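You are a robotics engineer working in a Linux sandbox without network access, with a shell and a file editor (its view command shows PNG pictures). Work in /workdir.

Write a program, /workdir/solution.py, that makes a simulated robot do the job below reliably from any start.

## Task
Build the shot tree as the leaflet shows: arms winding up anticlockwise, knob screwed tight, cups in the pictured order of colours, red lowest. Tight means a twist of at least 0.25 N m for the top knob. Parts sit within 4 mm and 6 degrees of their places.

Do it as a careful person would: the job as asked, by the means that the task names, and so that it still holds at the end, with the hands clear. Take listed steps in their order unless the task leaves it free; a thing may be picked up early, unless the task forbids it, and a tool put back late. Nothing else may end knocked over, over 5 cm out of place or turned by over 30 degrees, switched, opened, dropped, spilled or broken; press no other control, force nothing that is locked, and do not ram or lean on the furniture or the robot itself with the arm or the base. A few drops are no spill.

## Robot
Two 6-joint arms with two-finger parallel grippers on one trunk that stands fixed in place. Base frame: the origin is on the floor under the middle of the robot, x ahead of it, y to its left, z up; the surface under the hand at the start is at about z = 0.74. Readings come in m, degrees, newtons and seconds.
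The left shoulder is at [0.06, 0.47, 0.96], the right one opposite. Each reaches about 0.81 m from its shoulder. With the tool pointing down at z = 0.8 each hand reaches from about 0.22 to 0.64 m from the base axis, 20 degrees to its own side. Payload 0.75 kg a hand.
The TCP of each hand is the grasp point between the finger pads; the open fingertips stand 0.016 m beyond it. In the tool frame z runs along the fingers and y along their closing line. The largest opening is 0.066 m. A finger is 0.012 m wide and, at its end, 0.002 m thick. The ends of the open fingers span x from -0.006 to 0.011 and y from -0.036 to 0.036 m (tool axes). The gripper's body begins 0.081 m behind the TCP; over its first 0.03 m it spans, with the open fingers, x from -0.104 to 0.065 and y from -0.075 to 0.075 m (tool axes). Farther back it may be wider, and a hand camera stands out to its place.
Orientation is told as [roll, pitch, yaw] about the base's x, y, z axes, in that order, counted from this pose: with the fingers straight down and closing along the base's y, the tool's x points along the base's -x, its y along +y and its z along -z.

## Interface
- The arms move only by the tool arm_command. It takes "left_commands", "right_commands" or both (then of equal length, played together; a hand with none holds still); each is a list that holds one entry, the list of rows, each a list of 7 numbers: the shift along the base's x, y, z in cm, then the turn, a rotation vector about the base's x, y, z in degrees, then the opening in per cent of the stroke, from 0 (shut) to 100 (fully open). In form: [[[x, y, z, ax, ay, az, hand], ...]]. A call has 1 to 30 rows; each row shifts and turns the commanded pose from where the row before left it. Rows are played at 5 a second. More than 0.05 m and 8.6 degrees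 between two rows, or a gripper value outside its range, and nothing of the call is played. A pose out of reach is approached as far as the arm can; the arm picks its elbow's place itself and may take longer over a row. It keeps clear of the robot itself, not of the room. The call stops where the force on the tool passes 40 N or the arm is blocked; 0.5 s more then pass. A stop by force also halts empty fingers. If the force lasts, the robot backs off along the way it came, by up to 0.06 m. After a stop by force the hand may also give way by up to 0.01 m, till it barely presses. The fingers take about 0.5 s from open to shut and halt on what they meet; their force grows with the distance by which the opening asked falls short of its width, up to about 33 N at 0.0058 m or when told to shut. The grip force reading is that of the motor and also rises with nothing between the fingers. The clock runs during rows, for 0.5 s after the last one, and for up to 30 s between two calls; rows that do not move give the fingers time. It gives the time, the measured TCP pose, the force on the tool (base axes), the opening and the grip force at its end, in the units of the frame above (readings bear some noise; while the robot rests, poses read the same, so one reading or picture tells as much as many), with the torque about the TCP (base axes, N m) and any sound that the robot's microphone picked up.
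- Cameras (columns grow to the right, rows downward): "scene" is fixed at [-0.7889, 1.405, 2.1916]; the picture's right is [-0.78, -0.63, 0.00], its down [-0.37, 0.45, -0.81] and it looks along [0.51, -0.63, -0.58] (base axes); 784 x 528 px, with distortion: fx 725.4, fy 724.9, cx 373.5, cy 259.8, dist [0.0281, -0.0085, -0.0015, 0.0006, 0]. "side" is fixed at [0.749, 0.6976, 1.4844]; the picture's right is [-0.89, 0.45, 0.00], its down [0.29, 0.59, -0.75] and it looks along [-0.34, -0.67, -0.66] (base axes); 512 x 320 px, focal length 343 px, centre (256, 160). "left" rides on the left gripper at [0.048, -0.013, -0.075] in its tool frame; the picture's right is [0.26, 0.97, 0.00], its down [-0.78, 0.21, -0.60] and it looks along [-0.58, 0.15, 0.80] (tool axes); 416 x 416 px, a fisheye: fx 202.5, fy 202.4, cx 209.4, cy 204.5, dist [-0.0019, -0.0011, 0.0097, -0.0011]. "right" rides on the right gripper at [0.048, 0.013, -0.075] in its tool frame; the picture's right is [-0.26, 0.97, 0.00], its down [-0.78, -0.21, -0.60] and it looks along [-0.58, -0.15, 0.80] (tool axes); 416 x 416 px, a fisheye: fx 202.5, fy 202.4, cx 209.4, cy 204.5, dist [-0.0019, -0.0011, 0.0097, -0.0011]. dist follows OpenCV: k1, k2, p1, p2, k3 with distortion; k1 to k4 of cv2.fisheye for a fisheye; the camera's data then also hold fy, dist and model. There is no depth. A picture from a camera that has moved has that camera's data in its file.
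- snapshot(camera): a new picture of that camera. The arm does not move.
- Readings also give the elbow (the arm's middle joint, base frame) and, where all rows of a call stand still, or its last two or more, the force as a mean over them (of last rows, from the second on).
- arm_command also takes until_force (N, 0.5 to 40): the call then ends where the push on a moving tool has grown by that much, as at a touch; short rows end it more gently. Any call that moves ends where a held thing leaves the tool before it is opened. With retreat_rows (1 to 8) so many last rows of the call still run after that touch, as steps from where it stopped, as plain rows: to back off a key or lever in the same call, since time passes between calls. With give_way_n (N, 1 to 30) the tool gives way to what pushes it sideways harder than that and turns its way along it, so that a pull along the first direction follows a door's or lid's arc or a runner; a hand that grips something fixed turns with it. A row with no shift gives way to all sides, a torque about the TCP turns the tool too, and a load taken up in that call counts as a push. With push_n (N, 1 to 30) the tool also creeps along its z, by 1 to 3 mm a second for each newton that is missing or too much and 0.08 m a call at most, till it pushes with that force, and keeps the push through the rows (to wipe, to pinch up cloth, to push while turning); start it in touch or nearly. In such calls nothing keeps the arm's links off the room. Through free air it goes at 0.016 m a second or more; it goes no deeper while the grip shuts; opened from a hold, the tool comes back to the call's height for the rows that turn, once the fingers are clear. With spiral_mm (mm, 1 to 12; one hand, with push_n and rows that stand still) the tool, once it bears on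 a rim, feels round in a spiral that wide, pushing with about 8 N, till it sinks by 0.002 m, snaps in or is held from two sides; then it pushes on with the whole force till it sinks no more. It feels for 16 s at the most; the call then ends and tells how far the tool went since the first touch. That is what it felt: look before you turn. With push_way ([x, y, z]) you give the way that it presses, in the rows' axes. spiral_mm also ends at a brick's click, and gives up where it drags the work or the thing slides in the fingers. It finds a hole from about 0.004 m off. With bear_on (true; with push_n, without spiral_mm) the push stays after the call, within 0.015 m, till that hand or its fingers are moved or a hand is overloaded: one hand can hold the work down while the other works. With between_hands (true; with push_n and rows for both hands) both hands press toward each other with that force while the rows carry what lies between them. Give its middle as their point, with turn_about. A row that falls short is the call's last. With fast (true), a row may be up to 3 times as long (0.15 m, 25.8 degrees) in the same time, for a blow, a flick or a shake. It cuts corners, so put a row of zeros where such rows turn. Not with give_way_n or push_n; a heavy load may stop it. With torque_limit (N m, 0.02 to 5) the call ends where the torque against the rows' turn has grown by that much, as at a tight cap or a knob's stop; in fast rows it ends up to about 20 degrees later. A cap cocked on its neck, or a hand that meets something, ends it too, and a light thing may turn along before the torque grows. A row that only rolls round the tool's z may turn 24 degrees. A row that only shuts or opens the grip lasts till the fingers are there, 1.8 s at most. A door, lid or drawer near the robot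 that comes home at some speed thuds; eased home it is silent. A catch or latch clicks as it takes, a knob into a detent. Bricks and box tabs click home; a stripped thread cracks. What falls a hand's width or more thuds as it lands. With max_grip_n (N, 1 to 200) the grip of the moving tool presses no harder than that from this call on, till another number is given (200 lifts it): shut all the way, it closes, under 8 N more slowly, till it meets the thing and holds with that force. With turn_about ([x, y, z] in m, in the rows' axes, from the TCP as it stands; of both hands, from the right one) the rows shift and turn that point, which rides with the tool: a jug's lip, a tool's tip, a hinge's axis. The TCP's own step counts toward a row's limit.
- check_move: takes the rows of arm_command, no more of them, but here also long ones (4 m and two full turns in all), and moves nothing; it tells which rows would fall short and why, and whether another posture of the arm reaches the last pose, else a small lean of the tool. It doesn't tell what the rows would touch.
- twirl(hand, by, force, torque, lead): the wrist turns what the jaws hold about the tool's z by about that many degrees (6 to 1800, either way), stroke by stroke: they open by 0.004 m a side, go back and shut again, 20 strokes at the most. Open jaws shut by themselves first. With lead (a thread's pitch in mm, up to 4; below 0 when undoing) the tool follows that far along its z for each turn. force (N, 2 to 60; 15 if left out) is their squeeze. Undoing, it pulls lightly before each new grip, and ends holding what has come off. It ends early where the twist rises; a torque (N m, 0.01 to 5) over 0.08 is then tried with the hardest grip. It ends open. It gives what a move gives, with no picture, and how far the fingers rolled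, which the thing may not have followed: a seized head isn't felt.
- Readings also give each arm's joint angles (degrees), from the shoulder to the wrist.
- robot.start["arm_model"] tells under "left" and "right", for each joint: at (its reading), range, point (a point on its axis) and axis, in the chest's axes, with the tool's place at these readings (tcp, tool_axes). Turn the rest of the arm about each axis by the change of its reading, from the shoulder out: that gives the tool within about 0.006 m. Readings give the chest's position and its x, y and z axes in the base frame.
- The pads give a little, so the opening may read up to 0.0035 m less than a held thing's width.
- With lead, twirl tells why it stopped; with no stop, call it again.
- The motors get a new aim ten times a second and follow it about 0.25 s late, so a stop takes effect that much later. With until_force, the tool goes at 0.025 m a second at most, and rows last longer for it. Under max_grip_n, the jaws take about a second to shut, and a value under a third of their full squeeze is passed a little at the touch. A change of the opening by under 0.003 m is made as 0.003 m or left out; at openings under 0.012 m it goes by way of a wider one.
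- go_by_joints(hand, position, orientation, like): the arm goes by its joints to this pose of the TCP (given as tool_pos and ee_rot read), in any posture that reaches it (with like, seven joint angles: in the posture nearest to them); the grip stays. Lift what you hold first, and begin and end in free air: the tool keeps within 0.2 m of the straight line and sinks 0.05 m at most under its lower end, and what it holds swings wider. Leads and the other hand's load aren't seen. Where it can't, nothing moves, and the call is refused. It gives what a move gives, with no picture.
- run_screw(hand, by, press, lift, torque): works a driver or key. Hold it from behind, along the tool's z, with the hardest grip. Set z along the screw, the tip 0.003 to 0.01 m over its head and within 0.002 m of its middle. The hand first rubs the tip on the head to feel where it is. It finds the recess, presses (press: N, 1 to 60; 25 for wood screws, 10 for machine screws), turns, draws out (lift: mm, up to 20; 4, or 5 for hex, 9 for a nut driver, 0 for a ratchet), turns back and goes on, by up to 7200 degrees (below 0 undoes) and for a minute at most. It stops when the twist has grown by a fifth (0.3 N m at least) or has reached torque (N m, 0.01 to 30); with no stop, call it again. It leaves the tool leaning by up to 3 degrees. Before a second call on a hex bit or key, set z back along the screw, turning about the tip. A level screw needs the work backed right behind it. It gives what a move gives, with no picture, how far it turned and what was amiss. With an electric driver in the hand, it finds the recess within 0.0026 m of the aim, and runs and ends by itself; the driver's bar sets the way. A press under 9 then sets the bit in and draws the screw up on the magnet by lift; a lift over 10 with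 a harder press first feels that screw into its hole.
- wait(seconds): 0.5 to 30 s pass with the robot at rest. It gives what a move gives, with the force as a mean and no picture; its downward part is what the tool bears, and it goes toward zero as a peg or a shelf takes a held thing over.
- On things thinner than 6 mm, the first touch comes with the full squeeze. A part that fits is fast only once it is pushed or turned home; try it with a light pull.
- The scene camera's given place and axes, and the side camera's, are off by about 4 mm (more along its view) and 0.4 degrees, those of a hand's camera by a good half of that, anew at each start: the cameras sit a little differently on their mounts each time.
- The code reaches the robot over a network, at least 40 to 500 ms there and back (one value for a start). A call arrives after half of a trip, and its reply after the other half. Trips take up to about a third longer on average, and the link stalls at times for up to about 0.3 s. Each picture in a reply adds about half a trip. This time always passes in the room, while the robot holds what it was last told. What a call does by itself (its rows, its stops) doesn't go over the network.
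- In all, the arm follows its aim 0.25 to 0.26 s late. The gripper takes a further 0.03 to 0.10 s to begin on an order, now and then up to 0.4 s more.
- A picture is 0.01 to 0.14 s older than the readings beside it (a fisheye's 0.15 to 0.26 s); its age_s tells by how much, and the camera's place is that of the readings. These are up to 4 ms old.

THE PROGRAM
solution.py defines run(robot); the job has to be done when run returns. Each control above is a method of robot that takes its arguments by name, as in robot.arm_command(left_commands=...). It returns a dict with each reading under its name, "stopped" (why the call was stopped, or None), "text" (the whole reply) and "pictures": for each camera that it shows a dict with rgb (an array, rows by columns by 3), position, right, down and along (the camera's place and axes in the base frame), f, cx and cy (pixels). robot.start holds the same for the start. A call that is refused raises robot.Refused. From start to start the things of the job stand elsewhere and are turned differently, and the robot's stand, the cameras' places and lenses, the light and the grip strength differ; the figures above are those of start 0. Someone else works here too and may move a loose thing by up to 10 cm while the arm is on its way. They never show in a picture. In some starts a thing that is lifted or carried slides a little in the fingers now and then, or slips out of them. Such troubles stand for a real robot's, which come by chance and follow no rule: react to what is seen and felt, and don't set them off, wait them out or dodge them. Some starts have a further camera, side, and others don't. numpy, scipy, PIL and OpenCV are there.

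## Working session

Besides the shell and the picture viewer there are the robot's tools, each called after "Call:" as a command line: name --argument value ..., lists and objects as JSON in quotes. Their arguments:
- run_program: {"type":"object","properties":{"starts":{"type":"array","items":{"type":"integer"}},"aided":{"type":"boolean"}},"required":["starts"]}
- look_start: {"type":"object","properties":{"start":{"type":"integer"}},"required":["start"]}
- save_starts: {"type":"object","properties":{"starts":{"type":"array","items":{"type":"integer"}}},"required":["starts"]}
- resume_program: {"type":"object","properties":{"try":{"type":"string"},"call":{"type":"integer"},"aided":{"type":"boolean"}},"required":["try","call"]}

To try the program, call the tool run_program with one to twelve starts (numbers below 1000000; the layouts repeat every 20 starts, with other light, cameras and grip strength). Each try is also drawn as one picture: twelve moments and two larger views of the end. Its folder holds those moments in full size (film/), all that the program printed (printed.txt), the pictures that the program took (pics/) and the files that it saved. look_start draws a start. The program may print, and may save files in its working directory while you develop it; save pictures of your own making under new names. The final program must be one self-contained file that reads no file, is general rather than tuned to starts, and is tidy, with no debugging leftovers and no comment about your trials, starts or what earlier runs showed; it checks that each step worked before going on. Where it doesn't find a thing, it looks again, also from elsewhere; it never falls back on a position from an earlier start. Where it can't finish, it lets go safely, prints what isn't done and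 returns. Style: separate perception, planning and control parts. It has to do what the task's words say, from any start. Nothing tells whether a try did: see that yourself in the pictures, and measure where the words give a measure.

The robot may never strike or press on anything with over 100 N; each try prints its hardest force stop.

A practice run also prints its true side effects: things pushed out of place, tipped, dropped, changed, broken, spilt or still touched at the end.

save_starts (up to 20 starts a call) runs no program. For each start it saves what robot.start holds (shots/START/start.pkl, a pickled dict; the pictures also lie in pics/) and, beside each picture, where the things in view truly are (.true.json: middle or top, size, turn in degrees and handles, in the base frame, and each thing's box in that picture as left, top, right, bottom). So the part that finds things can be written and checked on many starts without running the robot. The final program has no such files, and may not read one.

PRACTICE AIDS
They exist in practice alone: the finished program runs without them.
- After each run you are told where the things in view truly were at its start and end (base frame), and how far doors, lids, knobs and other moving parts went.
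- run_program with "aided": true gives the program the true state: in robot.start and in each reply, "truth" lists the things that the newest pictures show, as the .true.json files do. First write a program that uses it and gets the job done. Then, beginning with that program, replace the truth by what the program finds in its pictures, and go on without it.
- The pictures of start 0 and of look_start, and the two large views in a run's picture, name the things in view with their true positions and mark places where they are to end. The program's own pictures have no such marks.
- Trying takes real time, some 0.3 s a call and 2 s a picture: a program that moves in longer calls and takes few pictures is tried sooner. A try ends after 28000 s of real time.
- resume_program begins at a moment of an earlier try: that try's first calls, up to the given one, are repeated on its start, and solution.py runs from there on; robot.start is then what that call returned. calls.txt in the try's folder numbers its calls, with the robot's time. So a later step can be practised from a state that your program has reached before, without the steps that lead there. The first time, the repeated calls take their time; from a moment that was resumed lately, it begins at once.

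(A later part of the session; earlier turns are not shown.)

```bash
cd /workdir; cat src/d_control.py src/e_handling.py
```

```text
# ======================================================================================================
# Control
# ======================================================================================================

JOINT_SAG = np.array([0, 2.3, 1.3, 7, 7, 0]) * DEG  # per metre of gravity lever
JOINT_FRICTION = np.array([0.16, 0.5, 0.4, 0.16, 0.27, 0.25]) * DEG
LOADED_FRICTION = np.array([0, 1.15, 0, 0, 0, 0]) * DEG  # per metre of gravity lever
JOINT_STOPS = np.array([175, 69.8, 178, 175, 126, 175]) * DEG  # the robot would cut a command beyond these short
ROW_SHIFT, ROW_TURN, ROWS_PER_CALL = 0.049, 8.5 * DEG, 30


def tool_reading(side, reply):
    R = Rotation.from_euler("xyz", reply[side + "_ee_rot"], degrees=True).as_matrix() @ FINGERS_DOWN
    return pose(R, np.array(reply[side + "_tool_pos"]) - TABLE_HEIGHT * UP)


def last_ways(start, path):
    """For each row of a path, the way in which each joint has last moved."""
    ways, last = [np.zeros(6)], start
    for q in path:
        moving = np.abs(q - last) > 0.04 * DEG
        ways.append(np.where(moving, np.sign(q - last), ways[-1]))
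        last = np.where(moving, q, last)
    return np.array(ways[1:])


class Limb:
    """One robot arm. It follows paths of joint readings and makes up for the joints' sag and friction."""

    def __init__(self, robot, side):
        self.robot, self.side = robot, side
        self.take(robot.start)
        self.command = self.q - self.sag(self.q)
        self.opening = STROKE
        self.miss = 0.0  # how far from its aim the tool came to rest

    def take(self, reply):
        self.q = inverse(self.side, tool_reading(self.side, reply))
        self.width = reply[self.side + "_grip_width"]
        trace("force", self, np.array(reply[self.side + "_ft_force"]))
        self.torque = np.array(reply[self.side + "_ft_torque"])
        self.stopped = reply.get("stopped")

    def twist(self):
        """Torque about an upright axis, as the last joint feels it, which the arm's friction spoils least."""
        axis = forward(self.side, self.q)[2][:3, 2]
        return self.torque @ axis / axis[2]

    def sag(self, q):
        return JOINT_SAG * gravity_levers(self.side, q)

    def play(self, commands, openings=None, **options):
        """Sends one row for each joint command, or several where the step is too long for one."""
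        commands = np.minimum(commands, JOINT_STOPS)
        openings = np.broadcast_to(self.opening if openings is None else openings, len(commands))
        poses = forward(self.side, np.vstack([self.command, commands]))[2]
        rows = []
        for before, after, opening in zip(poses, poses[1:], openings):
            shift = after[:3, 3] - before[:3, 3]
            turn = Rotation.from_matrix(after[:3, :3] @ before[:3, :3].T).as_rotvec()
            n = int(max(np.linalg.norm(shift) / ROW_SHIFT, np.linalg.norm(turn) / ROW_TURN)) + 1
            rows += [np.r_[shift * 100 / n, turn / DEG / n, 100 * min(opening / STROKE, 1)].tolist()] * n
        self.command, self.opening = commands[-1], float(openings[-1])
        for first in range(0, len(rows), ROWS_PER_CALL):
            call = {self.side + "_commands": [rows[first:first + ROWS_PER_CALL]]}
            self.take(self.robot.arm_command(**call, **options))
            if self.stopped:
                self.command = self.q - self.sag(self.q)
                break

    def follow(self, path, openings=None, touching=False, ways=None, **options):
        """Goes through joint readings, one a row, and comes to rest at the last."""
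        levers = gravity_levers(self.side, path)
        plain = path - JOINT_SAG * levers
        ways = last_ways(self.q, path) if ways is None else ways
        commands = plain + ways * (JOINT_FRICTION + LOADED_FRICTION * np.abs(levers))
        if openings is not None:
            openings = np.pad(np.broadcast_to(openings, len(path)), (0, 2), mode="edge")
        self.play(np.vstack([commands, commands[-1], plain[-1]]), openings, **options)
        self.miss = apart(*forward(self.side, np.array([self.q, path[-1]]))[2])[0]
        if not touching and not self.stopped:  # a long miss is no error of the model to be made up for
            self.command = self.command + 0.004 / max(self.miss, 0.008) * (self.q - path[-1])

    def travel(self, waypoints, opening=None):
        """Goes straight in joint space from one waypoint to the next, easing in and out of each."""
        path, ways, start = [], [], self.q
        for end in waypoints:
            tools = forward(self.side, np.linspace(start, end, 9))[2]
            length = np.linalg.norm(np.diff(tools[:, :3, 3], axis=0), axis=1).sum()
            rows = int(max(length / 0.03, np.abs(end - start).max() / (6 * DEG))) + 2
            path.append(start + np.outer(eased(rows), end - start))
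            # A joint that barely moves is shaken free of its friction by the others.
            ways += [np.clip((end - start) / (2.5 * DEG), -1, 1)] * rows
            start = end
        self.follow(np.vstack(path), opening, ways=np.array(ways))

    def grip(self, opening, squeeze=None):
        options = {} if squeeze is None else {"max_grip_n": squeeze}
        self.play(np.array([self.command] * 2), opening, **options)


# ======================================================================================================
# Handling: looking, picking and placing, each checked by sight
# ======================================================================================================

HELD_UP = 0.013  # a hand that ends this far from its aim has met something
SQUEEZE = {"arm": 200, "cup": 9, "knob": 200}  # N; 200 is the hardest grip
JUST_GRASPED = spread((1.2, 0.8, 1.2), (1.5, 2.5, 2))  # in the tool's frame


class Hands:
    """Both robot arms with their cameras, working on the map."""

    def __init__(self, robot):
        self.robot = robot
        self.limbs = {side: Limb(robot, side) for side in SIDES}
        self.world = Map({side: invert(tool_reading(side, robot.start)) @ camera_reading(robot.start["pictures"][side])
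                          for side in SIDES})
        self.planner = Planner(self.world)
        self.active = "right"  # the other arm is parked
        self.gripped = 0.0  # the width of what its hand has taken

    def held(self, side):
        return next((body for body in self.world.bodies if body.holder == side), None)

    def load(self, side):
        """Balls in the tool's frame that cover the part in a hand, or None."""
        body = self.held(side)
        return body and np.c_[moved(body.local, balls_of(body.shape)[:, :3]), balls_of(body.shape)[:, 3]]

    def picture(self, side):
        limb, picture = self.limbs[side], self.robot.snapshot(camera=side)["pictures"][side]
        return View(side, picture, self.world.mounts[side], limb.q, limb.width)

    def look(self, side):
        """Corrects the map by a new picture; loose parts that are gone from their places count as lost."""
        view = self.picture(side)
        for body in self.world.observe(view):
            body.lost = body in self.world.loose() or body.shape is CUP and body.holder not in SIDES
        trace("look", view)
        return view

    def check_tree(self):
        """Makes sure that the last picture showed the tree where the map has it."""
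        tree = self.world.bodies[0]
        parts = [body for body in self.world.bodies if tree in (body, body.holder)]
        if 2 * sum(part.missed for part in parts) > sum(part.seen for part in parts):
            tree.lost = True
            raise Trouble("the tree is not where it was")

    def arrived(self, side):
        """Notes the end of a move, and makes sure that it was not stopped and that the hand has not lost its part."""
        limb, body = self.limbs[side], self.held(side)
        self.world.move(side, limb.q)
        if body:
            self.world.loosen(body, spread(0.15, 0.25))
            if limb.width < 0.4 * self.gripped:
                body.holder, body.local, body.lost = None, flat_pose(*self.world.pose(body)[:2, 3]), True
                raise Trouble(f"the {body.name} slipped out of the {side} hand")
        if limb.stopped:
            raise Trouble(f"the {side} arm was stopped: {limb.stopped}")

    def travel(self, side, q, opening=None):
        """Goes to a posture by a free way, once the other arm is parked."""
        if side != self.active:
            self.travel(self.active, mirrored(self.active, PARK))
            self.active = side
        limb, room = self.limbs[side], self.planner.room(side, [self.held(side)])
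        limb.travel(room.route(limb.q, q, max(limb.width, opening or 0), self.load(side)), opening)
        self.arrived(side)
        trace("travel", side, limb.q - q)

    def trace_path(self, side, tools, **options):
        """Follows tool poses, one a row."""
        limb = self.limbs[side]
        path = self.world.readings(side, tools)
        if np.abs(np.diff(np.vstack([limb.q, path]), axis=0)).max() > 40 * DEG:
            raise Trouble(f"the {side} wrist cannot follow")
        limb.follow(path, **options)
        self.arrived(side)
        trace("path", side, tools[-1])

    def glide(self, side, T, pace=0.012, turn_pace=4 * DEG, **options):
        """Takes the tool straight to a pose."""
        start = self.world.tool(side)
        distance, angle = apart(start, T)
        self.trace_path(side, between(start, T, eased(int(max(distance / pace, angle / turn_pace)) + 1)), **options)

    def tool_for(self, body, T):
        return T @ invert(body.local)

    def align(self, side, aim, tolerance, tries=4):
        """Looks and corrects until the tool is at aim(). tolerance: level distance, height and angle."""
        for left in range(tries, -1, -1):
            if self.limbs[side].miss > HELD_UP:
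                raise Trouble(f"the {side} hand is held up")
            self.look(side)
            now, wanted = self.world.tool(side), aim()
            off = moved(now, PINCH[None])[0] - moved(wanted, PINCH[None])[0]
            error = np.array([np.hypot(*off[:2]), abs(off[2]), apart(now, wanted)[1]])
            trace("align", error)
            worst = (error / tolerance).max()
            if worst < (1 if left > 1 else 1.4) or not left:  # a last correction may well overshoot
                return worst
            self.glide(side, wanted)

    def rise(self, side, height=LIFT):
        self.glide(side, raised(self.world.tool(side), height))

    def rise_if_free(self, side, height=LIFT):
        """Rises by a height, or less if the hand or its part would come up against the tree or a standing part."""
        tools = raised(self.world.tool(side), np.linspace(0, height, 12))
        room = self.planner.room(side, [self.held(side), *(body for body in self.world.bodies if body.awry())])
        gaps = room.gaps(self.world.readings(side, tools), self.limbs[side].width, self.load(side))[0]
        closing_in = gaps[1:] < min(gaps[0] - 0.004, CLOSE_MARGIN)
        self.glide(side, tools[np.argmax(np.r_[closing_in, True])])

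    def reach(self, body, side, grasp, lift=LIFT, place=None):
        """Brings the open fingers round a part, or round the pose place() that the part is near to."""
        world = self.world
        trace("step", "reach", body.name, side, grasp)

        def aim():
            if body.lost:
                raise Trouble(f"the {body.name} is not where it was")
            return (place() if place else world.pose(body)) @ grasp["tool"]

        planned = aim()
        self.travel(side, world.readings(side, raised(planned, lift)), opening_for(grasp["width"]))
        self.look(side)
        if body.holder is None:
            body.lost |= not body.seen
        else:
            self.check_tree()
        shift = apart(planned, aim())[0]
        room = self.planner.room(side, [body])
        if shift > 0.015 or shift > 0.003 and np.isinf(room.rate(aim()[None], self.limbs[side].width, lift)[0]):
            raise Trouble(f"the {body.name} has shifted")
        self.glide(side, aim())
        if self.align(side, aim, (0.0015, 0.002, 3 * DEG), 3) > 2.5:
            raise Trouble(f"cannot get the fingers round the {body.name}")

    def pick(self, body, side, grasp):
        world, limb = self.world, self.limbs[side]
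        self.reach(body, side, grasp)
        limb.grip(0, SQUEEZE[body.shape.name])
        trace("grip", limb.width, grasp["width"])
        self.gripped = grasp["width"]
        if abs(limb.width + 0.001 - self.gripped) > 0.005:
            body.lost = True
            raise Trouble(f"missed the {body.name}")
        local = invert(world.tool(side)) @ world.pose(body)
        local[1, 3] -= moved(local @ grasp["tool"], PINCH[None])[0, 1]
        to_part = adjoint(invert(pose(p=-PINCH) @ local))
        world.put(body, local, to_part @ JUST_GRASPED @ to_part.T, side)
        self.rise_if_free(side)

    def look_at_load(self, side):
        view, body = self.look(side), self.held(side)
        if not body.seen:
            find_in_hand(self.world, view, body)

    def carry(self, body, side, T):
        """Takes a held part to a pose in free air, and sees how it lies in the hand before and after."""
        self.look_at_load(side)
        q = self.world.readings(side, self.tool_for(body, T))
        if not ((q > JOINT_MIN - 3 * DEG) & (q < JOINT_MAX + 3 * DEG)).all():
            raise Trouble(f"the {body.name} has slid too far in the fingers")
        self.travel(side, q)
        self.look_at_load(side)

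    def carry_to_tree(self, body, side, T):
        self.carry(body, side, T)
        self.check_tree()
        if not body.seen:
            raise Trouble(f"cannot make out the {body.name} in the hand")

    def set_down(self, body, side, tool):
        """Lowers a held part onto something. A cup then slides up in the fingers, which shows in their opening."""
        width = self.limbs[side].width
        self.glide(side, tool, pace=0.003, touching=True)
        if body.shape is CUP:
            slid = (width - self.limbs[side].width) / 2 * CUP_HEIGHT / (CUP_RIM - CUP_FOOT)
            body.local = body.local @ flat_pose(0, 0, 0, slid)
            self.world.loosen(body, spread(1 + 0.2 * abs(slid) / MM, 1.5))

    def let_go(self, body, side, local, doubt, holder=None):
        limb = self.limbs[side]
        limb.grip(opening_for(limb.width))
        self.world.move(side, limb.q)
        self.world.put(body, local, doubt, holder)

    def put_down(self, body, side, T):
        """Sets a held part on the table."""
        trace("step", "put down", body.name, side, T[:3, 3])
        self.carry(body, side, raised(T, LIFT))
        self.glide(side, self.tool_for(body, raised(T, 0.004)))
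        self.look(side)
        self.set_down(body, side, self.tool_for(body, raised(T, -0.001)))
        at, upright = self.world.pose(body), tilt_of(T) < 3 * DEG
        self.let_go(body, side, flat_pose(*at[:2, 3], yaw_of(at)) if upright else at, ON_TABLE)
        body.lost = not upright  # it has yet to be seen how it settles
        self.rise(side)
        self.look(side)
        body.lost |= not body.seen

    def shift(self, body, leg):
        self.pick(body, leg.side, leg.grasp)
        self.put_down(body, leg.side, leg.pose)
        self.find_lost()

    def bring(self, body, grasps, goal):
        """Gets a part into a hand that can take it to a goal, by way of the table if need be. Gives that move."""
        for stops in range(3):
            move = self.planner.direct(body, grasps, goal)
            if move.cost > EASY * (1 + stops):
                leg = self.planner.relay(body, grasps, goal)
                trace("step", "relay", move.cost, leg.cost)
                if leg.cost + 2 < move.cost:
                    self.shift(body, leg)
                    continue
            if move.side:
                self.pick(body, move.side, move.grasp)
                return move
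            break
        raise Trouble(f"no way to take the {body.name} to its place")

    def view_from_above(self, point, distance, steepness, count):
        """Yields views of a point from different directions, with the arm at work if it can."""
        taken = []
        for side in sorted(SIDES, key=lambda s: s != self.active):
            for q, azimuth in zip(*self.planner.viewpoints(side, point, distance, steepness)):
                if len(taken) < count and all(abs(wrap(azimuth - other)) > 50 * DEG for other in taken):
                    taken.append(azimuth)
                    self.travel(side, q, STROKE)
                    yield self.look(side)

    def look_around(self, point):
        """Yields views, first of the table near a point and then of all of it."""
        yield from self.view_from_above(point, 0.3, 65 * DEG, 3)
        for side in sorted(SIDES, key=lambda s: s != self.active):
            for q in SURVEY:
                self.travel(side, mirrored(side, q), STROKE)
                yield self.look(side)

    def search(self, body):
        """Finds a lost part, and looks at it from close by unless it is plain how it lies."""
        trace("step", "search", body.name)
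        views = []
        for view in self.look_around(self.world.pose(body)[:3, 3]):
            views.append(view)
            if len(views) > 1 and (quality := find_again(self.world, views[-3:], body)):
                break
        else:
            raise Trouble(f"cannot find the {body.name}")
        self.planner.extent.include(body)
        if body.awry() or body.holder is None and quality < 0.92:
            views = views[-1:] + list(self.view_from_above(body.centre(), 0.16, 55 * DEG, 3))
            body.lost = True
            if not find_again(self.world, views[-3:], body):
                raise Trouble(f"cannot make out how the {body.name} lies")

    def find_lost(self):
        """Searches for the parts other than the tree that count as lost, or turn out to be lost meanwhile."""
        for body in 2 * self.world.bodies[1:]:
            if body.lost:
                self.search(body)

    def free_hands(self):
        """After trouble: puts down what a hand still holds and lifts the hand clear."""
        side = self.active
        limb, body = self.limbs[side], self.held(side)
        if body is None and limb.opening == 0:
            limb.grip(opening_for(max(limb.width, 0.035)))
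        self.world.move(side, limb.q)
        if limb.miss > HELD_UP or self.planner.room(side).clearance(limb.q[None], limb.width)[0] < 0.015:
            self.rise_if_free(side, 0.04)
        if body:
            self.look_at_load(side)
            move = self.planner.rescue(body, {side: np.array([(invert(body.local), limb.width, 0)], Grasp)})
            if move.side is None:
                raise Trouble(f"nowhere to put the {body.name} down")
            self.put_down(body, side, move.pose)

    def withdraw(self):
        """Leaves both hands empty and parked, as far as that can be done."""
        limb = self.limbs[self.active]
        for _ in range(3):
            try:
                self.free_hands()
                return self.travel(self.active, mirrored(self.active, PARK))
            except (Trouble, self.robot.Refused) as trouble:
                print("While withdrawing:", trouble)
        limb.grip(opening_for(limb.width))
```

```bash
cd /workdir; cat src/f_job.py
```

```text
# ======================================================================================================
# The job
# ======================================================================================================

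OVER_STUD = STUD_TOP + 0.022
HIGHEST_HANGING = 0.135  # an arm that sticks higher up is pushed down to here by the next one
ON_STUD, KNOB_HOME = 0.2093, FIRST_SEAT + 8 * RING_HEIGHT  # the knob's bottom at both ends of the thread
# Heights of a part's bottom where it meets the top, is pushed to and counts as on; the turn that it is given there.
Entry = namedtuple("Entry", "top aim past turn")
ONTO_POST = Entry(POST_TOP, POST_SHOULDER - 0.006, POST_SHOULDER - 0.0025, 0.0)
ONTO_STUD = Entry(STUD_TOP, ON_STUD - 0.001, STUD_TOP - 0.002, 55 * DEG)
SEATED, CLAMPED = spread((0.25, 0.25, 0.5), (0.6, 1.5, 2)), spread(0.25, (0.15, 0.15, 1))
TIGHT = 0.55  # N m as read, which leaves room for the joints' friction over the 0.25 N m that are asked for
# A weaker grip slips over the knurl before that; each ridge is a new try with all the twist that it can give.
LEAST_SLIP, SLIPPING_TURN = 0.32, 0.75 * TURN
LAST_STRETCH = 0.002
MOST_STEPS, MOST_TRIES = 70, 8


class Job:
    def __init__(self, robot):
        self.hands = Hands(robot)
        self.world, self.planner = self.hands.world, self.hands.planner
        self.tree = self.knob = None
        self.arms, self.cups, self.stack = [], [], []
        self.tight = False
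        self.cleared = Counter()

    def on_post(self, height, yaw=0.0):
        return self.world.pose(self.tree) @ flat_pose(0, 0, yaw, height)

    def in_tree(self, body):
        return invert(self.world.pose(self.tree)) @ self.world.pose(body)

    def jolted(self, shift, turn):
        """The tree has been touched, so it and its arms may have moved by some mm and degrees."""
        self.world.loosen(self.tree, spread((shift, shift, 0), (0, 0, turn)))
        for arm in self.stack if not self.tight else ():
            self.world.loosen(arm, spread((0, 0, shift / 4), turn))

    # ---- Getting to know the robot and the table ----

    def survey(self):
        hands, world = self.hands, self.world
        for side, limb in hands.limbs.items():
            start = forward(side, limb.q)[2]
            up = inverse(side, raised(start, max(0.31 - start[2, 3], 0)))
            limb.travel([up] if side == "right" else [up, mirrored(side, PARK)])
        views = []
        for side, limb in hands.limbs.items():
            for q in SURVEY:
                limb.travel([mirrored(side, q)])
                views.append(hands.picture(side))
            if side == "right":
                limb.travel([PARK])
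        hands.active = "left"
        calibrate_roughly(world, views)
        rough = world.doubt.copy()
        find_parts(world, views)
        for view in views:
            world.observe(view)
        self.tree, self.knob = world.bodies[0], world.bodies[-1]
        self.arms = [body for body in world.bodies if body.shape is ARM]
        self.cups = sorted((b for b in world.bodies if b.shape is CUP), key=lambda b: COLOUR_ORDER.index(b.colour))
        for body in world.bodies:
            self.planner.extent.include(body)
        world.move("right", hands.limbs["right"].q)
        if self.tree.lost:
            raise Trouble("cannot find the base with the post")
        close = self.sight_post()
        world.doubt = rough
        for body in world.bodies:
            if not body.lost:
                world.put(body, flat_pose(*body.local[:2, 3], yaw_of(body.local)), ON_TABLE)
        for view in views + close:
            world.observe(view)
        for side, limb in hands.limbs.items():
            world.move(side, limb.q)
        hands.find_lost()
        turn = flat_pose(0, 0, self.planner.tree_turn(self.tree, self.cups))
        world.put(self.tree, self.tree.local @ turn, spread((1, 1, 0.1), (0.05, 0.05, 0.7)))
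        trace("step", "tree", self.tree.local[:2, 3] * 1000, yaw_of(self.tree.local) / DEG)

    def sight_post(self):
        """Looks at the post from close by until it is plain how its facets are turned. Gives these views."""
        views = []
        for distance, steepness in ((0.13, 45), (0.12, 60), (0.14, 30)):
            for view in self.hands.view_from_above(self.on_post(0.185)[:3, 3], distance, steepness * DEG, 3):
                views.append(view)
                yaw = post_yaw(views, self.tree)
                if yaw is not None and len(views) > 1:
                    self.tree.local = flat_pose(*self.tree.local[:2, 3], yaw)
                    return views
        raise Trouble("cannot make out the post's facets")

    def find_tree(self):
        hands = self.hands
        views = list(hands.view_from_above(self.on_post(0.1)[:3, 3], 0.3, 65 * DEG, 3))
        if not find_tree(self.world, views):
            raise Trouble("cannot find the tree")
        if all(arm.hanging for arm in self.stack):
            self.sight_post()
            self.world.put(self.tree, self.tree.local, spread((2, 2, 0.1), (0.05, 0.05, 1)))
        hands.look(hands.active)
        trace("step", "tree now", self.tree.local[:2, 3] * 1000, yaw_of(self.tree.local) / DEG)

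    def recover(self):
        """Empties the hands, finds what is lost and sets fallen parts upright, the uppermost first."""
        self.hands.free_hands()
        if self.tree.lost:
            self.find_tree()
        self.hands.find_lost()
        for _ in range(3):
            for body in sorted(self.world.loose(), key=lambda b: -b.centre()[2]):
                if body.awry():
                    self.uncover(body)
                    self.clear_away(body)

    def task_for(self, body):
        """The grasps with which a part can be set in its place, and that place."""
        if body.shape is ARM:
            level = len(self.stack)
            lowest = max(seat(level)[2, 3], 0.165)
            return THREADING_GRASPS, Goal(self.on_post(lowest, level * FACET)[None], OVER_STUD - lowest)
        if body.shape is KNOB:
            return SCREWING_GRASPS, Goal(all_round(self.on_post(ON_STUD)), KNOB_LIFT, clockwise(ONTO_STUD.turn))
        level = self.cups.index(body)
        arm = self.stack[level].local if level < len(self.stack) else seat(level)
        return GRASPS["cup"], Goal(all_round(self.on_post(0) @ arm @ IN_DISH), CUP_LIFT)

    def remoteness(self, body):
        """Level distance from the post's axis to a part."""
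        balls = balls_of(body.shape)
        return (np.linalg.norm(moved(self.in_tree(body), balls[:, :3])[:, :2], axis=1) - balls[:, 3]).min()

    def roofed(self, body, level):
        """Whether the arm of a level would be in the way of lifting a part."""
        balls = balls_of(body.shape)
        points = moved(raised(self.in_tree(body), np.linspace(0, LIFT + 0.02, 8)), balls[:, :3])
        return (Drums([(ARM, seat(level))]).distance(points) - balls[:, 3]).min() < 0.008

    def clear_away(self, body):
        """Takes a part, if a hand can, to a place on the table where it is out of the way and easy to get at."""
        self.cleared[body] += not body.awry()
        leg = self.planner.rescue(body) if body.awry() else self.planner.relay(body, *self.task_for(body))
        trace("step", "clear away", body.name, body.awry(), leg.cost, leg.side and tilt_of(leg.pose) / DEG)
        if leg.side:
            self.hands.shift(body, leg)

    def uncover(self, body):
        for blocker in self.planner.blockers(body):
            if self.cleared[blocker] < 3:
                self.clear_away(blocker)

    def make_room(self):
        """Clears away the parts that the tree would grow into or shut in."""
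        for body in self.world.loose():
            too_near = body.shape is not ARM and self.remoteness(body) < CROWN
            if self.cleared[body] < 3 and (too_near or self.planner.shut_in(body)):
                self.uncover(body)
                self.clear_away(body)

    def fetch(self, body):
        self.uncover(body)
        return self.hands.bring(body, *self.task_for(body))

    def slip_on(self, body, side, yaw, entry):
        """Works a held part down over the post or the stud, with a wobble that grows from try to try."""
        hands = self.hands
        trace("step", "thread", len(self.stack))

        def aim(height, off=np.eye(4)):
            return hands.tool_for(body, self.on_post(height, yaw) @ off)

        hands.carry_to_tree(body, side, self.on_post(OVER_STUD, yaw))
        for attempt in range(6):
            hands.glide(side, aim(entry.top + 0.003), pace=0.008)
            hands.align(side, lambda: aim(entry.top + 0.003), (0.0008, 0.0025, 0.8 * DEG))
            hands.check_tree()
            turns = entry.turn * eased(4 + 2 * attempt + int(entry.turn / (4.5 * DEG)))
            steps = [(height, 0) for height in np.linspace(entry.top, entry.aim, 6)] + [(entry.aim, t) for t in turns]
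            sizes = np.sin(np.linspace(0, np.pi, len(steps))) * attempt
            hands.trace_path(side, np.array([
                aim(height, flat_pose(0.5 * MM * size * np.cos(1.3 * k), 0.5 * MM * size * np.sin(1.3 * k),
                                      0.7 * DEG * size * np.sin(0.9 * k) - turn))
                for k, ((height, turn), size) in enumerate(zip(steps, sizes))]), touching=True)
            self.jolted(0.2, 0.2)
            hands.look(side)
            trace("step", "threaded?", attempt, to_twist(invert(flat_pose(0, 0, yaw)) @ self.in_tree(body)) / np.r_[[MM] * 3, [DEG] * 3])
            if self.in_tree(body)[2, 3] < entry.past:
                return
            hands.rise(side, 0.01)
        hands.rise(side, 0.03)
        raise Trouble(f"the {body.name} does not go on")

    # ---- Arms ----

    def mount_arm(self):
        """Puts the next arm on the post."""
        def effort(arm):
            direct, access = self.planner.direct(arm, *self.task_for(arm)), self.planner.access(arm)
            urgency = 4 * self.roofed(arm, level) - 8 * min(self.remoteness(arm), 0.25)
            return min(direct.cost, 4 + access.cost) - urgency

        self.make_room()
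        level = len(self.stack)
        arm = min((arm for arm in self.arms if arm not in self.stack), key=effort)
        for other in self.world.loose():
            if other is not arm and self.cleared[other] < 3 and self.roofed(other, level):
                self.clear_away(other)
        side = self.fetch(arm).side
        self.slip_on(arm, side, level * FACET, ONTO_POST)
        self.lower(arm, side, level)
        if not arm.hanging:
            for below in range(level + 1):
                self.straighten(below)

    def lower(self, arm, side, level):
        """Guides a threaded arm down as far as the hand can follow; from there it slides or later arms push it."""
        hands, limb = self.hands, self.hands.limbs[side]
        home = seat(level)[2, 3]

        def aim(height):
            return hands.tool_for(arm, raised(self.on_post(0, level * FACET), height))

        heights = np.linspace(ONTO_POST.aim - 0.005, home - 0.001, 40)
        q = self.world.readings(side, aim(heights))
        self.stack.append(arm)
        gaps = self.planner.room(side, self.stack).clearance(q, opening_for(limb.width))
        free = within_limits(q) & (gaps > 0.003)
        lowest = heights[max(np.argmin(np.r_[free, False]) - 1, 0)]
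        press, near_enough = (0.0015, 0.003) if free.all() else (0, 0.012)
        height, gained = self.in_tree(arm)[2, 3], 0.0
        try:
            for stage in range(1, 8):  # a stage is long only if the one before went well
                if tilt_of(self.in_tree(arm)) > 2.5 * DEG:
                    hands.glide(side, aim(height), touching=True)  # a cocked ring would jam
                goal = max(height - 0.016 - 3 * max(gained, 0), lowest - press * stage)
                hands.glide(side, aim(goal), pace=0.006, touching=True)
                hands.look(side)
                gained, height = height - self.in_tree(arm)[2, 3], self.in_tree(arm)[2, 3]
                trace("step", "seat", height - home, height - goal, tilt_of(self.in_tree(arm)) / DEG)
                if height < lowest + near_enough:
                    break
        finally:
            hands.let_go(arm, side, seat(level), SEATED, self.tree)
            arm.hanging = left = min(height, max(home + 0.01, HIGHEST_HANGING)) - home
            for below in self.stack:
                below.hanging = min(below.hanging, left) if left > 0.003 else 0.0
        hands.rise(side, OVER_STUD - height)
        self.jolted(0.4, 0.6)
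        trace("step", "released at", height, left)

    def straighten(self, level):
        """Takes a seated arm to the middle of its play on the post, by shutting the fingers round its dish."""
        hands, arm = self.hands, self.stack[level]
        off = yaw_of(invert(seat(level)) @ arm.local)
        trace("step", "straight?", level, off / DEG, np.sqrt(self.world.doubt[arm.slot, arm.slot][5, 5]) / DEG)
        if abs(off) < 1.5 * DEG:
            return

        def place():
            return self.on_post(0) @ seat(level)

        cost, side, grasp, _ = self.planner.direct(arm, STRAIGHTENING_GRASPS, Goal(place()[None], CUP_LIFT), False)
        if cost > 4:
            return
        hands.reach(arm, side, grasp, CUP_LIFT, place)
        hands.limbs[side].grip(0, 4)
        hands.let_go(arm, side, seat(level), SEATED, self.tree)
        for above in self.stack[level + 1:]:
            above.local = flat_pose(0, 0, -off) @ above.local
            self.world.loosen(above, spread(0, (0, 0, 2)))
        hands.rise(side, CUP_LIFT)
        self.jolted(0.3, 0.3)
        hands.look(side)
        trace("step", "straightened", np.array([yaw_of(invert(seat(k)) @ a.local) / DEG for k, a in enumerate(self.stack)]))

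    # ---- Knob ----

    def start_knob(self):
        """Sets the knob over the stud. Let go of there, it sinks onto the start of the thread."""
        hands, knob = self.hands, self.knob
        self.tight = False
        _, side, _, planned = self.fetch(knob)
        self.slip_on(knob, side, yaw_of(invert(self.on_post(0)) @ planned), ONTO_STUD)
        hands.let_go(knob, side, flat_pose(0, 0, 0, ON_STUD), spread((0.2, 0.2, 1), 0.3), self.tree)
        hands.rise(side, KNOB_LIFT)

    def screw_knob(self):
        """Turns the knob down in strokes about the post until it is tight."""
        hands, knob = self.hands, self.knob
        arc, (_, side, grasp, _) = self.planner.stroke(knob)
        trace("step", "arc", arc / DEG)
        if side is None:
            raise Trouble("no hand can turn the knob")

        def aim(turn=0.0, press=0.0):
            return self.world.pose(knob) @ flat_pose(0, 0, -turn, -THREAD_PITCH * turn / TURN - press) @ grasp["tool"]

        hands.reach(knob, side, grasp, KNOB_LIFT)
        limb, resists, tight, slipped = hands.limbs[side], False, False, 0.0
        for _ in range(int(10 * TURN / arc)):
            limb.grip(0, SQUEEZE["knob"])
            knob.lost = abs(limb.width - 2 * KNOB_RADIUS) > 0.004
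            if knob.lost:
                raise Trouble("the knob is not on the stud")
            if resists or knob.local[2, 3] < KNOB_HOME + LAST_STRETCH:
                turn, twist, slips = self.tighten(side, aim, arc)
                slipped += slips * turn
                resists, tight = slips or twist > TIGHT / 2, twist > TIGHT or slipped > SLIPPING_TURN
            else:
                path = np.array([aim(turn, 0.001) for turn in arc * eased(int(arc / (5 * DEG)))])
                limb.follow(self.world.readings(side, path), touching=True, torque_limit=0.15)
                turn, resists = arc, bool(limb.stopped)
                trace("step", "stroke", limb.stopped, limb.twist(), limb.width)
            limb.grip(opening_for(2 * KNOB_RADIUS))
            self.world.move(side, limb.q)
            knob.local[2, 3] = max(knob.local[2, 3] - THREAD_PITCH * turn / TURN, KNOB_HOME)
            self.world.loosen(knob, spread((0, 0, 0.25), 0))
            self.jolted(0.5, 0.4)
            hands.glide(side, aim(), turn_pace=7 * DEG)
            hands.align(side, aim, (0.0012, 0.002, 3 * DEG), 0 if tight else 3)
            trace("step", "knob at", knob.local[2, 3] * 1000, "tree", self.tree.local[:2, 3] * 1000, yaw_of(self.tree.local) / DEG, "top arm", to_twist(self.stack[-1].local @ invert(seat(7)))[3:] / DEG)
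            if tight:
                break
        hands.rise(side, KNOB_LIFT)
        if not tight or knob.local[2, 3] > KNOB_HOME + 0.003:
            raise Trouble("the knob is not down and tight")
        self.tight = True
        for level, arm in enumerate(self.stack):  # they drooped in their play and are now pressed flat
            self.world.put(arm, flat_pose(0, 0, yaw_of(arm.local), seat(level)[2, 3]), CLAMPED, self.tree)
            arm.hanging = 0.0

    def tighten(self, side, aim, arc):
        """Turns the gripped knob in small steps. Gives the turn, the last twist and whether the fingers slipped."""
        limb = self.hands.limbs[side]
        turn, twists, widths = 0.0, [0.0], [limb.width]
        while turn < arc and np.mean(twists[-2:]) <= TIGHT:
            turn += np.interp(twists[-1], (0.2, 0.4), (8, 3)) * DEG
            self.hands.glide(side, aim(turn, 0.004), touching=True)  # pressing down keeps the base from walking
            twists.append(limb.twist())
            widths.append(limb.width)
            if np.linalg.norm((self.world.tool(side) - aim(turn))[:2, 3]) > 0.005:
                self.jolted(4, 3)
                break
        trace("step", "twists", np.array(twists[1:]), turn / DEG, np.ptp(widths) * 1000)
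        return turn, np.mean(twists[-2:]), max(twists) > LEAST_SLIP and np.ptp(widths) > 0.0006

    # ---- Cups ----

    def in_dish(self, level):
        """Pose of a level's cup, from its place in the dish."""
        return invert(self.world.pose(self.stack[level]) @ IN_DISH) @ self.world.pose(self.cups[level])

    def off_floor(self, level):
        """How high the upper edge of a cup's foot is over the floor of its dish."""
        off = self.in_dish(level)
        return off[2, 3] + CUP_FOOT * tilt_of(off)

    def is_set(self, level):
        off = self.in_dish(level)
        return (not self.cups[level].lost and np.hypot(*off[:2, 3]) < 0.0035 and tilt_of(off) < 4 * DEG
                and abs(self.off_floor(level)) < 0.0025)

    def set_cup(self, level):
        hands, cup, arm = self.hands, self.cups[level], self.stack[level]
        _, side, _, planned = self.fetch(cup)
        place = IN_DISH @ flat_pose(0, 0, yaw_of(invert(self.world.pose(arm)) @ planned))

        def aim(height):
            return hands.tool_for(cup, self.world.pose(arm) @ raised(place, height))

        over_rim = DISH_HEIGHT - DISH_FLOOR + 0.005
        hands.carry_to_tree(cup, side, self.world.pose(arm) @ raised(place, CUP_LIFT))
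        for most_fall in (0.003, 0.003, 0.003, 0.006, 0.006):  # a cup that falls in may stay leaning on the rim
            hands.glide(side, aim(over_rim), pace=0.008)
            hands.align(side, lambda: aim(over_rim), (0.001, 0.0025, 1.5 * DEG))
            hands.set_down(cup, side, aim(-0.001))
            self.jolted(0.1, 0.1)
            hands.look(side)
            trace("step", "cup in?", self.in_dish(level)[:3, 3] * 1000, tilt_of(self.in_dish(level)) / DEG)
            if self.off_floor(level) < most_fall:
                break
        else:
            hands.rise(side, CUP_LIFT)
            raise Trouble(f"the {cup.name} does not go into its dish")
        hands.let_go(cup, side, place, spread((1.8, 1.8, 1.2), (3.5, 3.5, 1)), arm)
        hands.rise(side, CUP_LIFT)
        hands.look(side)
        cup.lost |= not cup.seen
        trace("step", "cup set", self.in_dish(level)[:3, 3] * 1000, tilt_of(self.in_dish(level)) / DEG)

    # ---- The whole ----

    def to_do(self):
        """The steps that are still open, in their order, each with what it is to bring about."""
        steps = [(f"arm {level + 1} on the post", self.mount_arm) for level in range(len(self.stack), 8)]
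        if self.knob.holder is not self.tree:
            steps.append(("knob on the stud", self.start_knob))
        if self.knob.holder is not self.tree or not self.tight:
            steps.append(("knob tight", self.screw_knob))
        return steps + [(f"{cup.name} in its dish", partial(self.set_cup, level)) for level, cup in enumerate(self.cups)
                        if level >= len(self.stack) or not self.is_set(level)]

    def inspect(self):
        """Looks at the whole tree once more, and gives the steps that turn out to be open."""
        list(self.hands.view_from_above(self.on_post(0.12)[:3, 3], 0.3, 55 * DEG, 2))
        trace("step", "final", np.array([yaw_of(invert(seat(k)) @ a.local) / DEG for k, a in enumerate(self.stack)]), np.array([np.hypot(*self.in_dish(k)[:2, 3]) * 1000 for k in range(8)]))
        return self.to_do()

    def build(self):
        hands, before, in_vain = self.hands, np.inf, 0
        self.survey()
        for _ in range(MOST_STEPS):
            steps = self.to_do() or self.inspect()
            before, in_vain = len(steps), 0 if len(steps) < before else in_vain + 1
            if not steps or in_vain >= MOST_TRIES:
                break
            try:
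                self.recover()
                for _, step in self.to_do()[:1]:
                    trace("step", "=====", _)
                    step()
            except Trouble as trouble:
                trace("step", "TROUBLE", trouble)
                print("Setback:", trouble)
                self.planner.shunned[hands.active].append(self.world.tool(hands.active))


def run(robot):
    job = Job(robot)
    trace("job", job)
    try:
        job.build()
    except (Trouble, robot.Refused) as trouble:
        print("Stopping:", trouble)
    job.hands.withdraw()
    undone = [name for name, _ in job.to_do()] if job.knob else ["the whole tree"]
    print("Not done: " + ", ".join(undone) if undone else "The shot tree is built.")
```

```bash
cd /workdir; ls runs | tail -25; ls runs/043_start1217 runs/043_start1217/film; cat replay.py; cat z7.py; cat fake.py
```

```text
038_start1013
038_start1017
039_start1100
039_start1101
039_start1102
039_start1103
039_start1104
039_start1105
039_start1106
039_start1107
039_start1108
039_start1109
040_start1109
041_start1109
042_start1109
043_start1210
043_start1211
043_start1212
043_start1213
043_start1214
043_start1215
043_start1216
043_start1217
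043_start1218
043_start1219
runs/043_start1217:
calls.txt
film
film.png
log.pkl
out.txt
ov
pics
printed.txt
solution.py

runs/043_start1217/film:
00_0s.png
01_27s.png
02_52s.png
03_83s.png
04_130s.png
05_162s.png
06_193s.png
07_249s.png
08_315s.png
09_395s.png
10_469s.png
11_556s.png
import os; os.environ['OMP_NUM_THREADS']=os.environ['OPENBLAS_NUM_THREADS']='1'
import harness, numpy as np
class End(Exception): pass
class Replay:
    class Refused(Exception): pass
    def __init__(s,run,start,upto=10**9):
        s.L=harness.log(run,start); s.start=harness.fat(s.L[0][2]); s.log=[s.L[0]]; s.upto=upto
    def __getattr__(s,name):
        def call(**k):
            i=len(s.log)
            if i>=len(s.L) or i>s.upto: raise End('end of log')
            if s.L[i][0]!=name: raise End('diverged at %d: %s vs %s'%(i,name,s.L[i][0]))
            s.log.append(s.L[i]); return harness.fat(s.L[i][2])
        return call
"how often a far part cannot be taken, with real calibrations"
import fake,sys,glob,numpy as np,pickle
P=fake.P; D=P.DEG
CAL=[pickle.load(open(f,'rb')) for f in sorted(glob.glob('states/3*.pkl'))]
CAL=[(c[0] if isinstance(c,(list,tuple)) else c) for c in CAL]
def cal(c):
    while not (isinstance(c,dict) and 'calibration' in c): c=c['state'] if isinstance(c,dict) else c[0]
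    return c['calibration']
CAL=[cal(c) for c in CAL]
d=lambda c:min(np.hypot(*(c-P.SHOULDER[s][:2])) for s in P.SIDES)
R,j=fake.make(0); W=j.world; rng=np.random.default_rng(1); N=int(sys.argv[1])
for b,name in ((j.arms[0],'arm'),(j.cups[0],'cup'),(j.knob,'knob')):
  for lo,hi in ((0.70,0.715),(0.715,0.725),(0.725,0.735),(0.735,0.745)):
    res=[]
    while len(res)<(N if name=='arm' else N//3):
        c=np.array([rng.uniform(0.58,0.72),rng.uniform(-0.12,0.12)])
        if not lo<d(c)<hi: continue
        j.tree.local=P.flat_pose(*[(0.465,-0.01),(0.465,-0.01),(0.465,-0.01),(0.415,-0.06),(0.465,-0.11),(0.515,-0.11),(0.465,-0.06),(0.415,-0.01)][rng.integers(8)])
        b.local=P.flat_pose(*c,rng.uniform(0,6.28))@P.flat_pose(-b.shape.centre[0],0); balls=P.balls_of(b.shape)
        if (P.Drums([(P.TREE,j.tree.local)]).distance(P.moved(b.local,balls[:,:3]))-balls[:,3]).min()<0.024: continue
        W.calibration={s:v*np.array([1,1,1,0,1])[:,None] for s,v in CAL[rng.integers(len(CAL))].items()}
        j.planner.extent=P.Extent(); j.planner.extent.include(b)
        res.append((j.planner.access(b,W.bodies[1:]).cost,j.planner.access(b,W.bodies).cost))
    r=np.array(res); print(name,lo,hi,'fail %.0f%%'%(100*np.isinf(r[:,0]).mean()),'without the post %.0f%%'%(100*np.isinf(r[:,1]).mean()),flush=True)
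"kinematic stand-in: the map is the truth; tests flow and planning"
import os; os.environ['OMP_NUM_THREADS']=os.environ['OPENBLAS_NUM_THREADS']='1'
import harness,sys,json,time,pickle,numpy as np,devlog,traceback
from scipy.spatial.transform import Rotation as Rot
P=harness.load(); D=P.DEG; P.print=lambda *a:None
def layout(s):
    T={}
    for c in ['scene','side','left','right']:
        try: th=json.load(open(f'shots/{s}/pics/000_{c}.true.json'))['things']
        except FileNotFoundError: continue
        for t in th: T[tuple(t['centre'])]=t
    return [(t['name'],P.flat_pose(*t['centre'][:2],t['yaw']*D)@P.flat_pose(-0.0515*('arm' in t['name']),0)) for t in T.values()]
KNOWN={4:((.415,-.06),(.489,-.197)),6:((.465,-.01),(.336,-.091)),7:((.465,-.11),(.323,-.182)),8:((.465,-.01),(.334,-.06)),9:((.415,-.06),(.439,.156)),10:((.465,-.01),(.306,-.076)),11:((.515,-.11),(.702,-.223)),12:((.465,-.11),(.33,-.135)),13:((.465,-.01),(.335,.203)),14:((.465,-.01),(.307,.025))}
class Fake:
    class Refused(Exception): pass
    def __init__(s):
        s.start=pickle.load(open('shots/0/start.pkl','rb')); s.r=dict(s.start); s.log=[0]; s.width=0.036; s.strokes=0; s.rows=0
        s.C={}
        for h in P.SIDES: q=P.inverse(h,P.tool_reading(h,s.r)); s.C[h]=P.forward(h,q-P.JOINT_SAG*P.gravity_levers(h,q))[2]
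    def arm_command(s,**k):
        h='left' if 'left_commands' in k else 'right'; rows=k[h+'_commands'][0]; C=C0=s.C[h]; s.log.append(0); s.rows+=len(rows)+3
        for row in rows:
            assert np.linalg.norm(row[:3])<=5 and np.linalg.norm(row[3:6])<=8.6 and 0<=row[6]<=100
            C=P.pose(Rot.from_rotvec(np.array(row[3:6])*D).as_matrix()@C[:3,:3],C[:3,3]+np.array(row[:3])/100)
        s.C[h]=C; q=c=P.inverse(h,C)
        for _ in range(3): q=c+P.JOINT_SAG*P.gravity_levers(h,q)
        T=P.forward(h,q)[2]; r=s.r=dict(s.r,stopped=None); j=s.job
        r[h+'_tool_pos']=T[:3,3]+[0,0,0.74]; r[h+'_ee_rot']=Rot.from_matrix(T[:3,:3]@P.FINGERS_DOWN.T).as_euler('xyz',degrees=True)
        r[h+'_grip_width']=rows[-1][6]/100*0.066 or s.width-0.001
        r[h+'_ft_torque']=[0,0,0.6*(j.knob.holder is j.tree and j.knob.local[2,3]<0.2017)]
        return r
def make(s,post=None,seed=0):
    R=Fake(); j=P.Job(R); R.job=j; W=j.world; H=j.hands; rng=np.random.default_rng(s+100*seed); lay=layout(s)
    j.tree=W.add(P.TREE,'dark')
    for n,T in lay:
        b=W.add(P.ARM,'gold') if 'arm' in n else W.add(P.CUP,n.split()[0]); b.local=T
    j.knob=W.add(P.KNOB,'dark'); dr=W.drums([j.tree,j.knob])
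    if post is None:
        c=np.array([(0.465,-0.01,0.005),(0.415,-0.06,0.005),(0.465,-0.11,0.005),(0.515,-0.11,0.005),(0.465,-0.06,0.005),(0.415,-0.01,0.005)]); post=KNOWN[s][0] if s in KNOWN else c[dr.distance(c,0.2).argmax()][:2]
    j.tree.local=P.flat_pose(*post); dr=W.drums([j.knob])
    while 1:
        c=np.array([rng.uniform(0.28,0.66),rng.uniform(-0.45,0.45),0.005])
        if dr.distance(c[None])[0]>0.045 and np.linalg.norm(c[:2]-post)>0.15: j.knob.local=P.flat_pose(*c[:2]); break
    if s in KNOWN and not seed: j.knob.local=P.flat_pose(*KNOWN[s][1])
    if seed: j.tree.local=P.flat_pose(*rng.normal(0,0.005,2))@j.tree.local@P.flat_pose(0,0,rng.normal(0,0.02))
    if seed:
        for h in P.SIDES: W.calibration[h][0]=rng.normal(0,[.8,.3,.3,2.5,1.5,2.5])*D
    j.arms=[b for b in W.bodies if b.shape is P.ARM]; j.cups=sorted((b for b in W.bodies if b.shape is P.CUP),key=lambda b:P.COLOUR_ORDER.index(b.colour))
    def survey():
        for h,L in H.limbs.items(): L.travel([P.mirrored(h,P.PARK)]); W.move(h,L.q)
        for b in W.bodies: j.planner.extent.include(b)
        j.tree.local=j.tree.local@P.flat_pose(0,0,j.planner.tree_turn(j.tree,j.cups))
    def look(side):
        for b in W.bodies: b.seen=True
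    reach=H.reach
    def myreach(body,side,grasp,*a): R.width=float(grasp['width']); return reach(body,side,grasp,*a)
    j.survey=survey; H.look=look; H.reach=myreach
    return R,j
if __name__=='__main__':
  for s in eval(sys.argv[1]):
    R,j=make(s%20,seed=s//20); t=time.process_time(); out=[]
    if len(j.world.bodies)<18: print(s,'incomplete'); continue
    def trace(kind,*a):
        if kind=='step':
            if a[0]=='reach': out.append('%s%s%.1f'%(a[1].split()[0][:3],a[2][0].upper(),a[3]['cost']))
            elif a[0]=='put down': out.append('>')
            elif a[0]=='arc': out.append('arc%d'%a[1])
            elif a[0]=='TROUBLE': out.append('\n  !!%s!!'%a[1])
    P.trace=trace
    if len(sys.argv)>2: devlog.attach(P,j,R,False)
    j.build(); j.hands.withdraw()
    if j.to_do(): out.append('FAILED')
    print(s,j.tree.local[:2,3],round(P.yaw_of(j.tree.local)/D),'calls',len(R.log),'cpu %d'%(time.process_time()-t),' '.join(out),flush=True)
```

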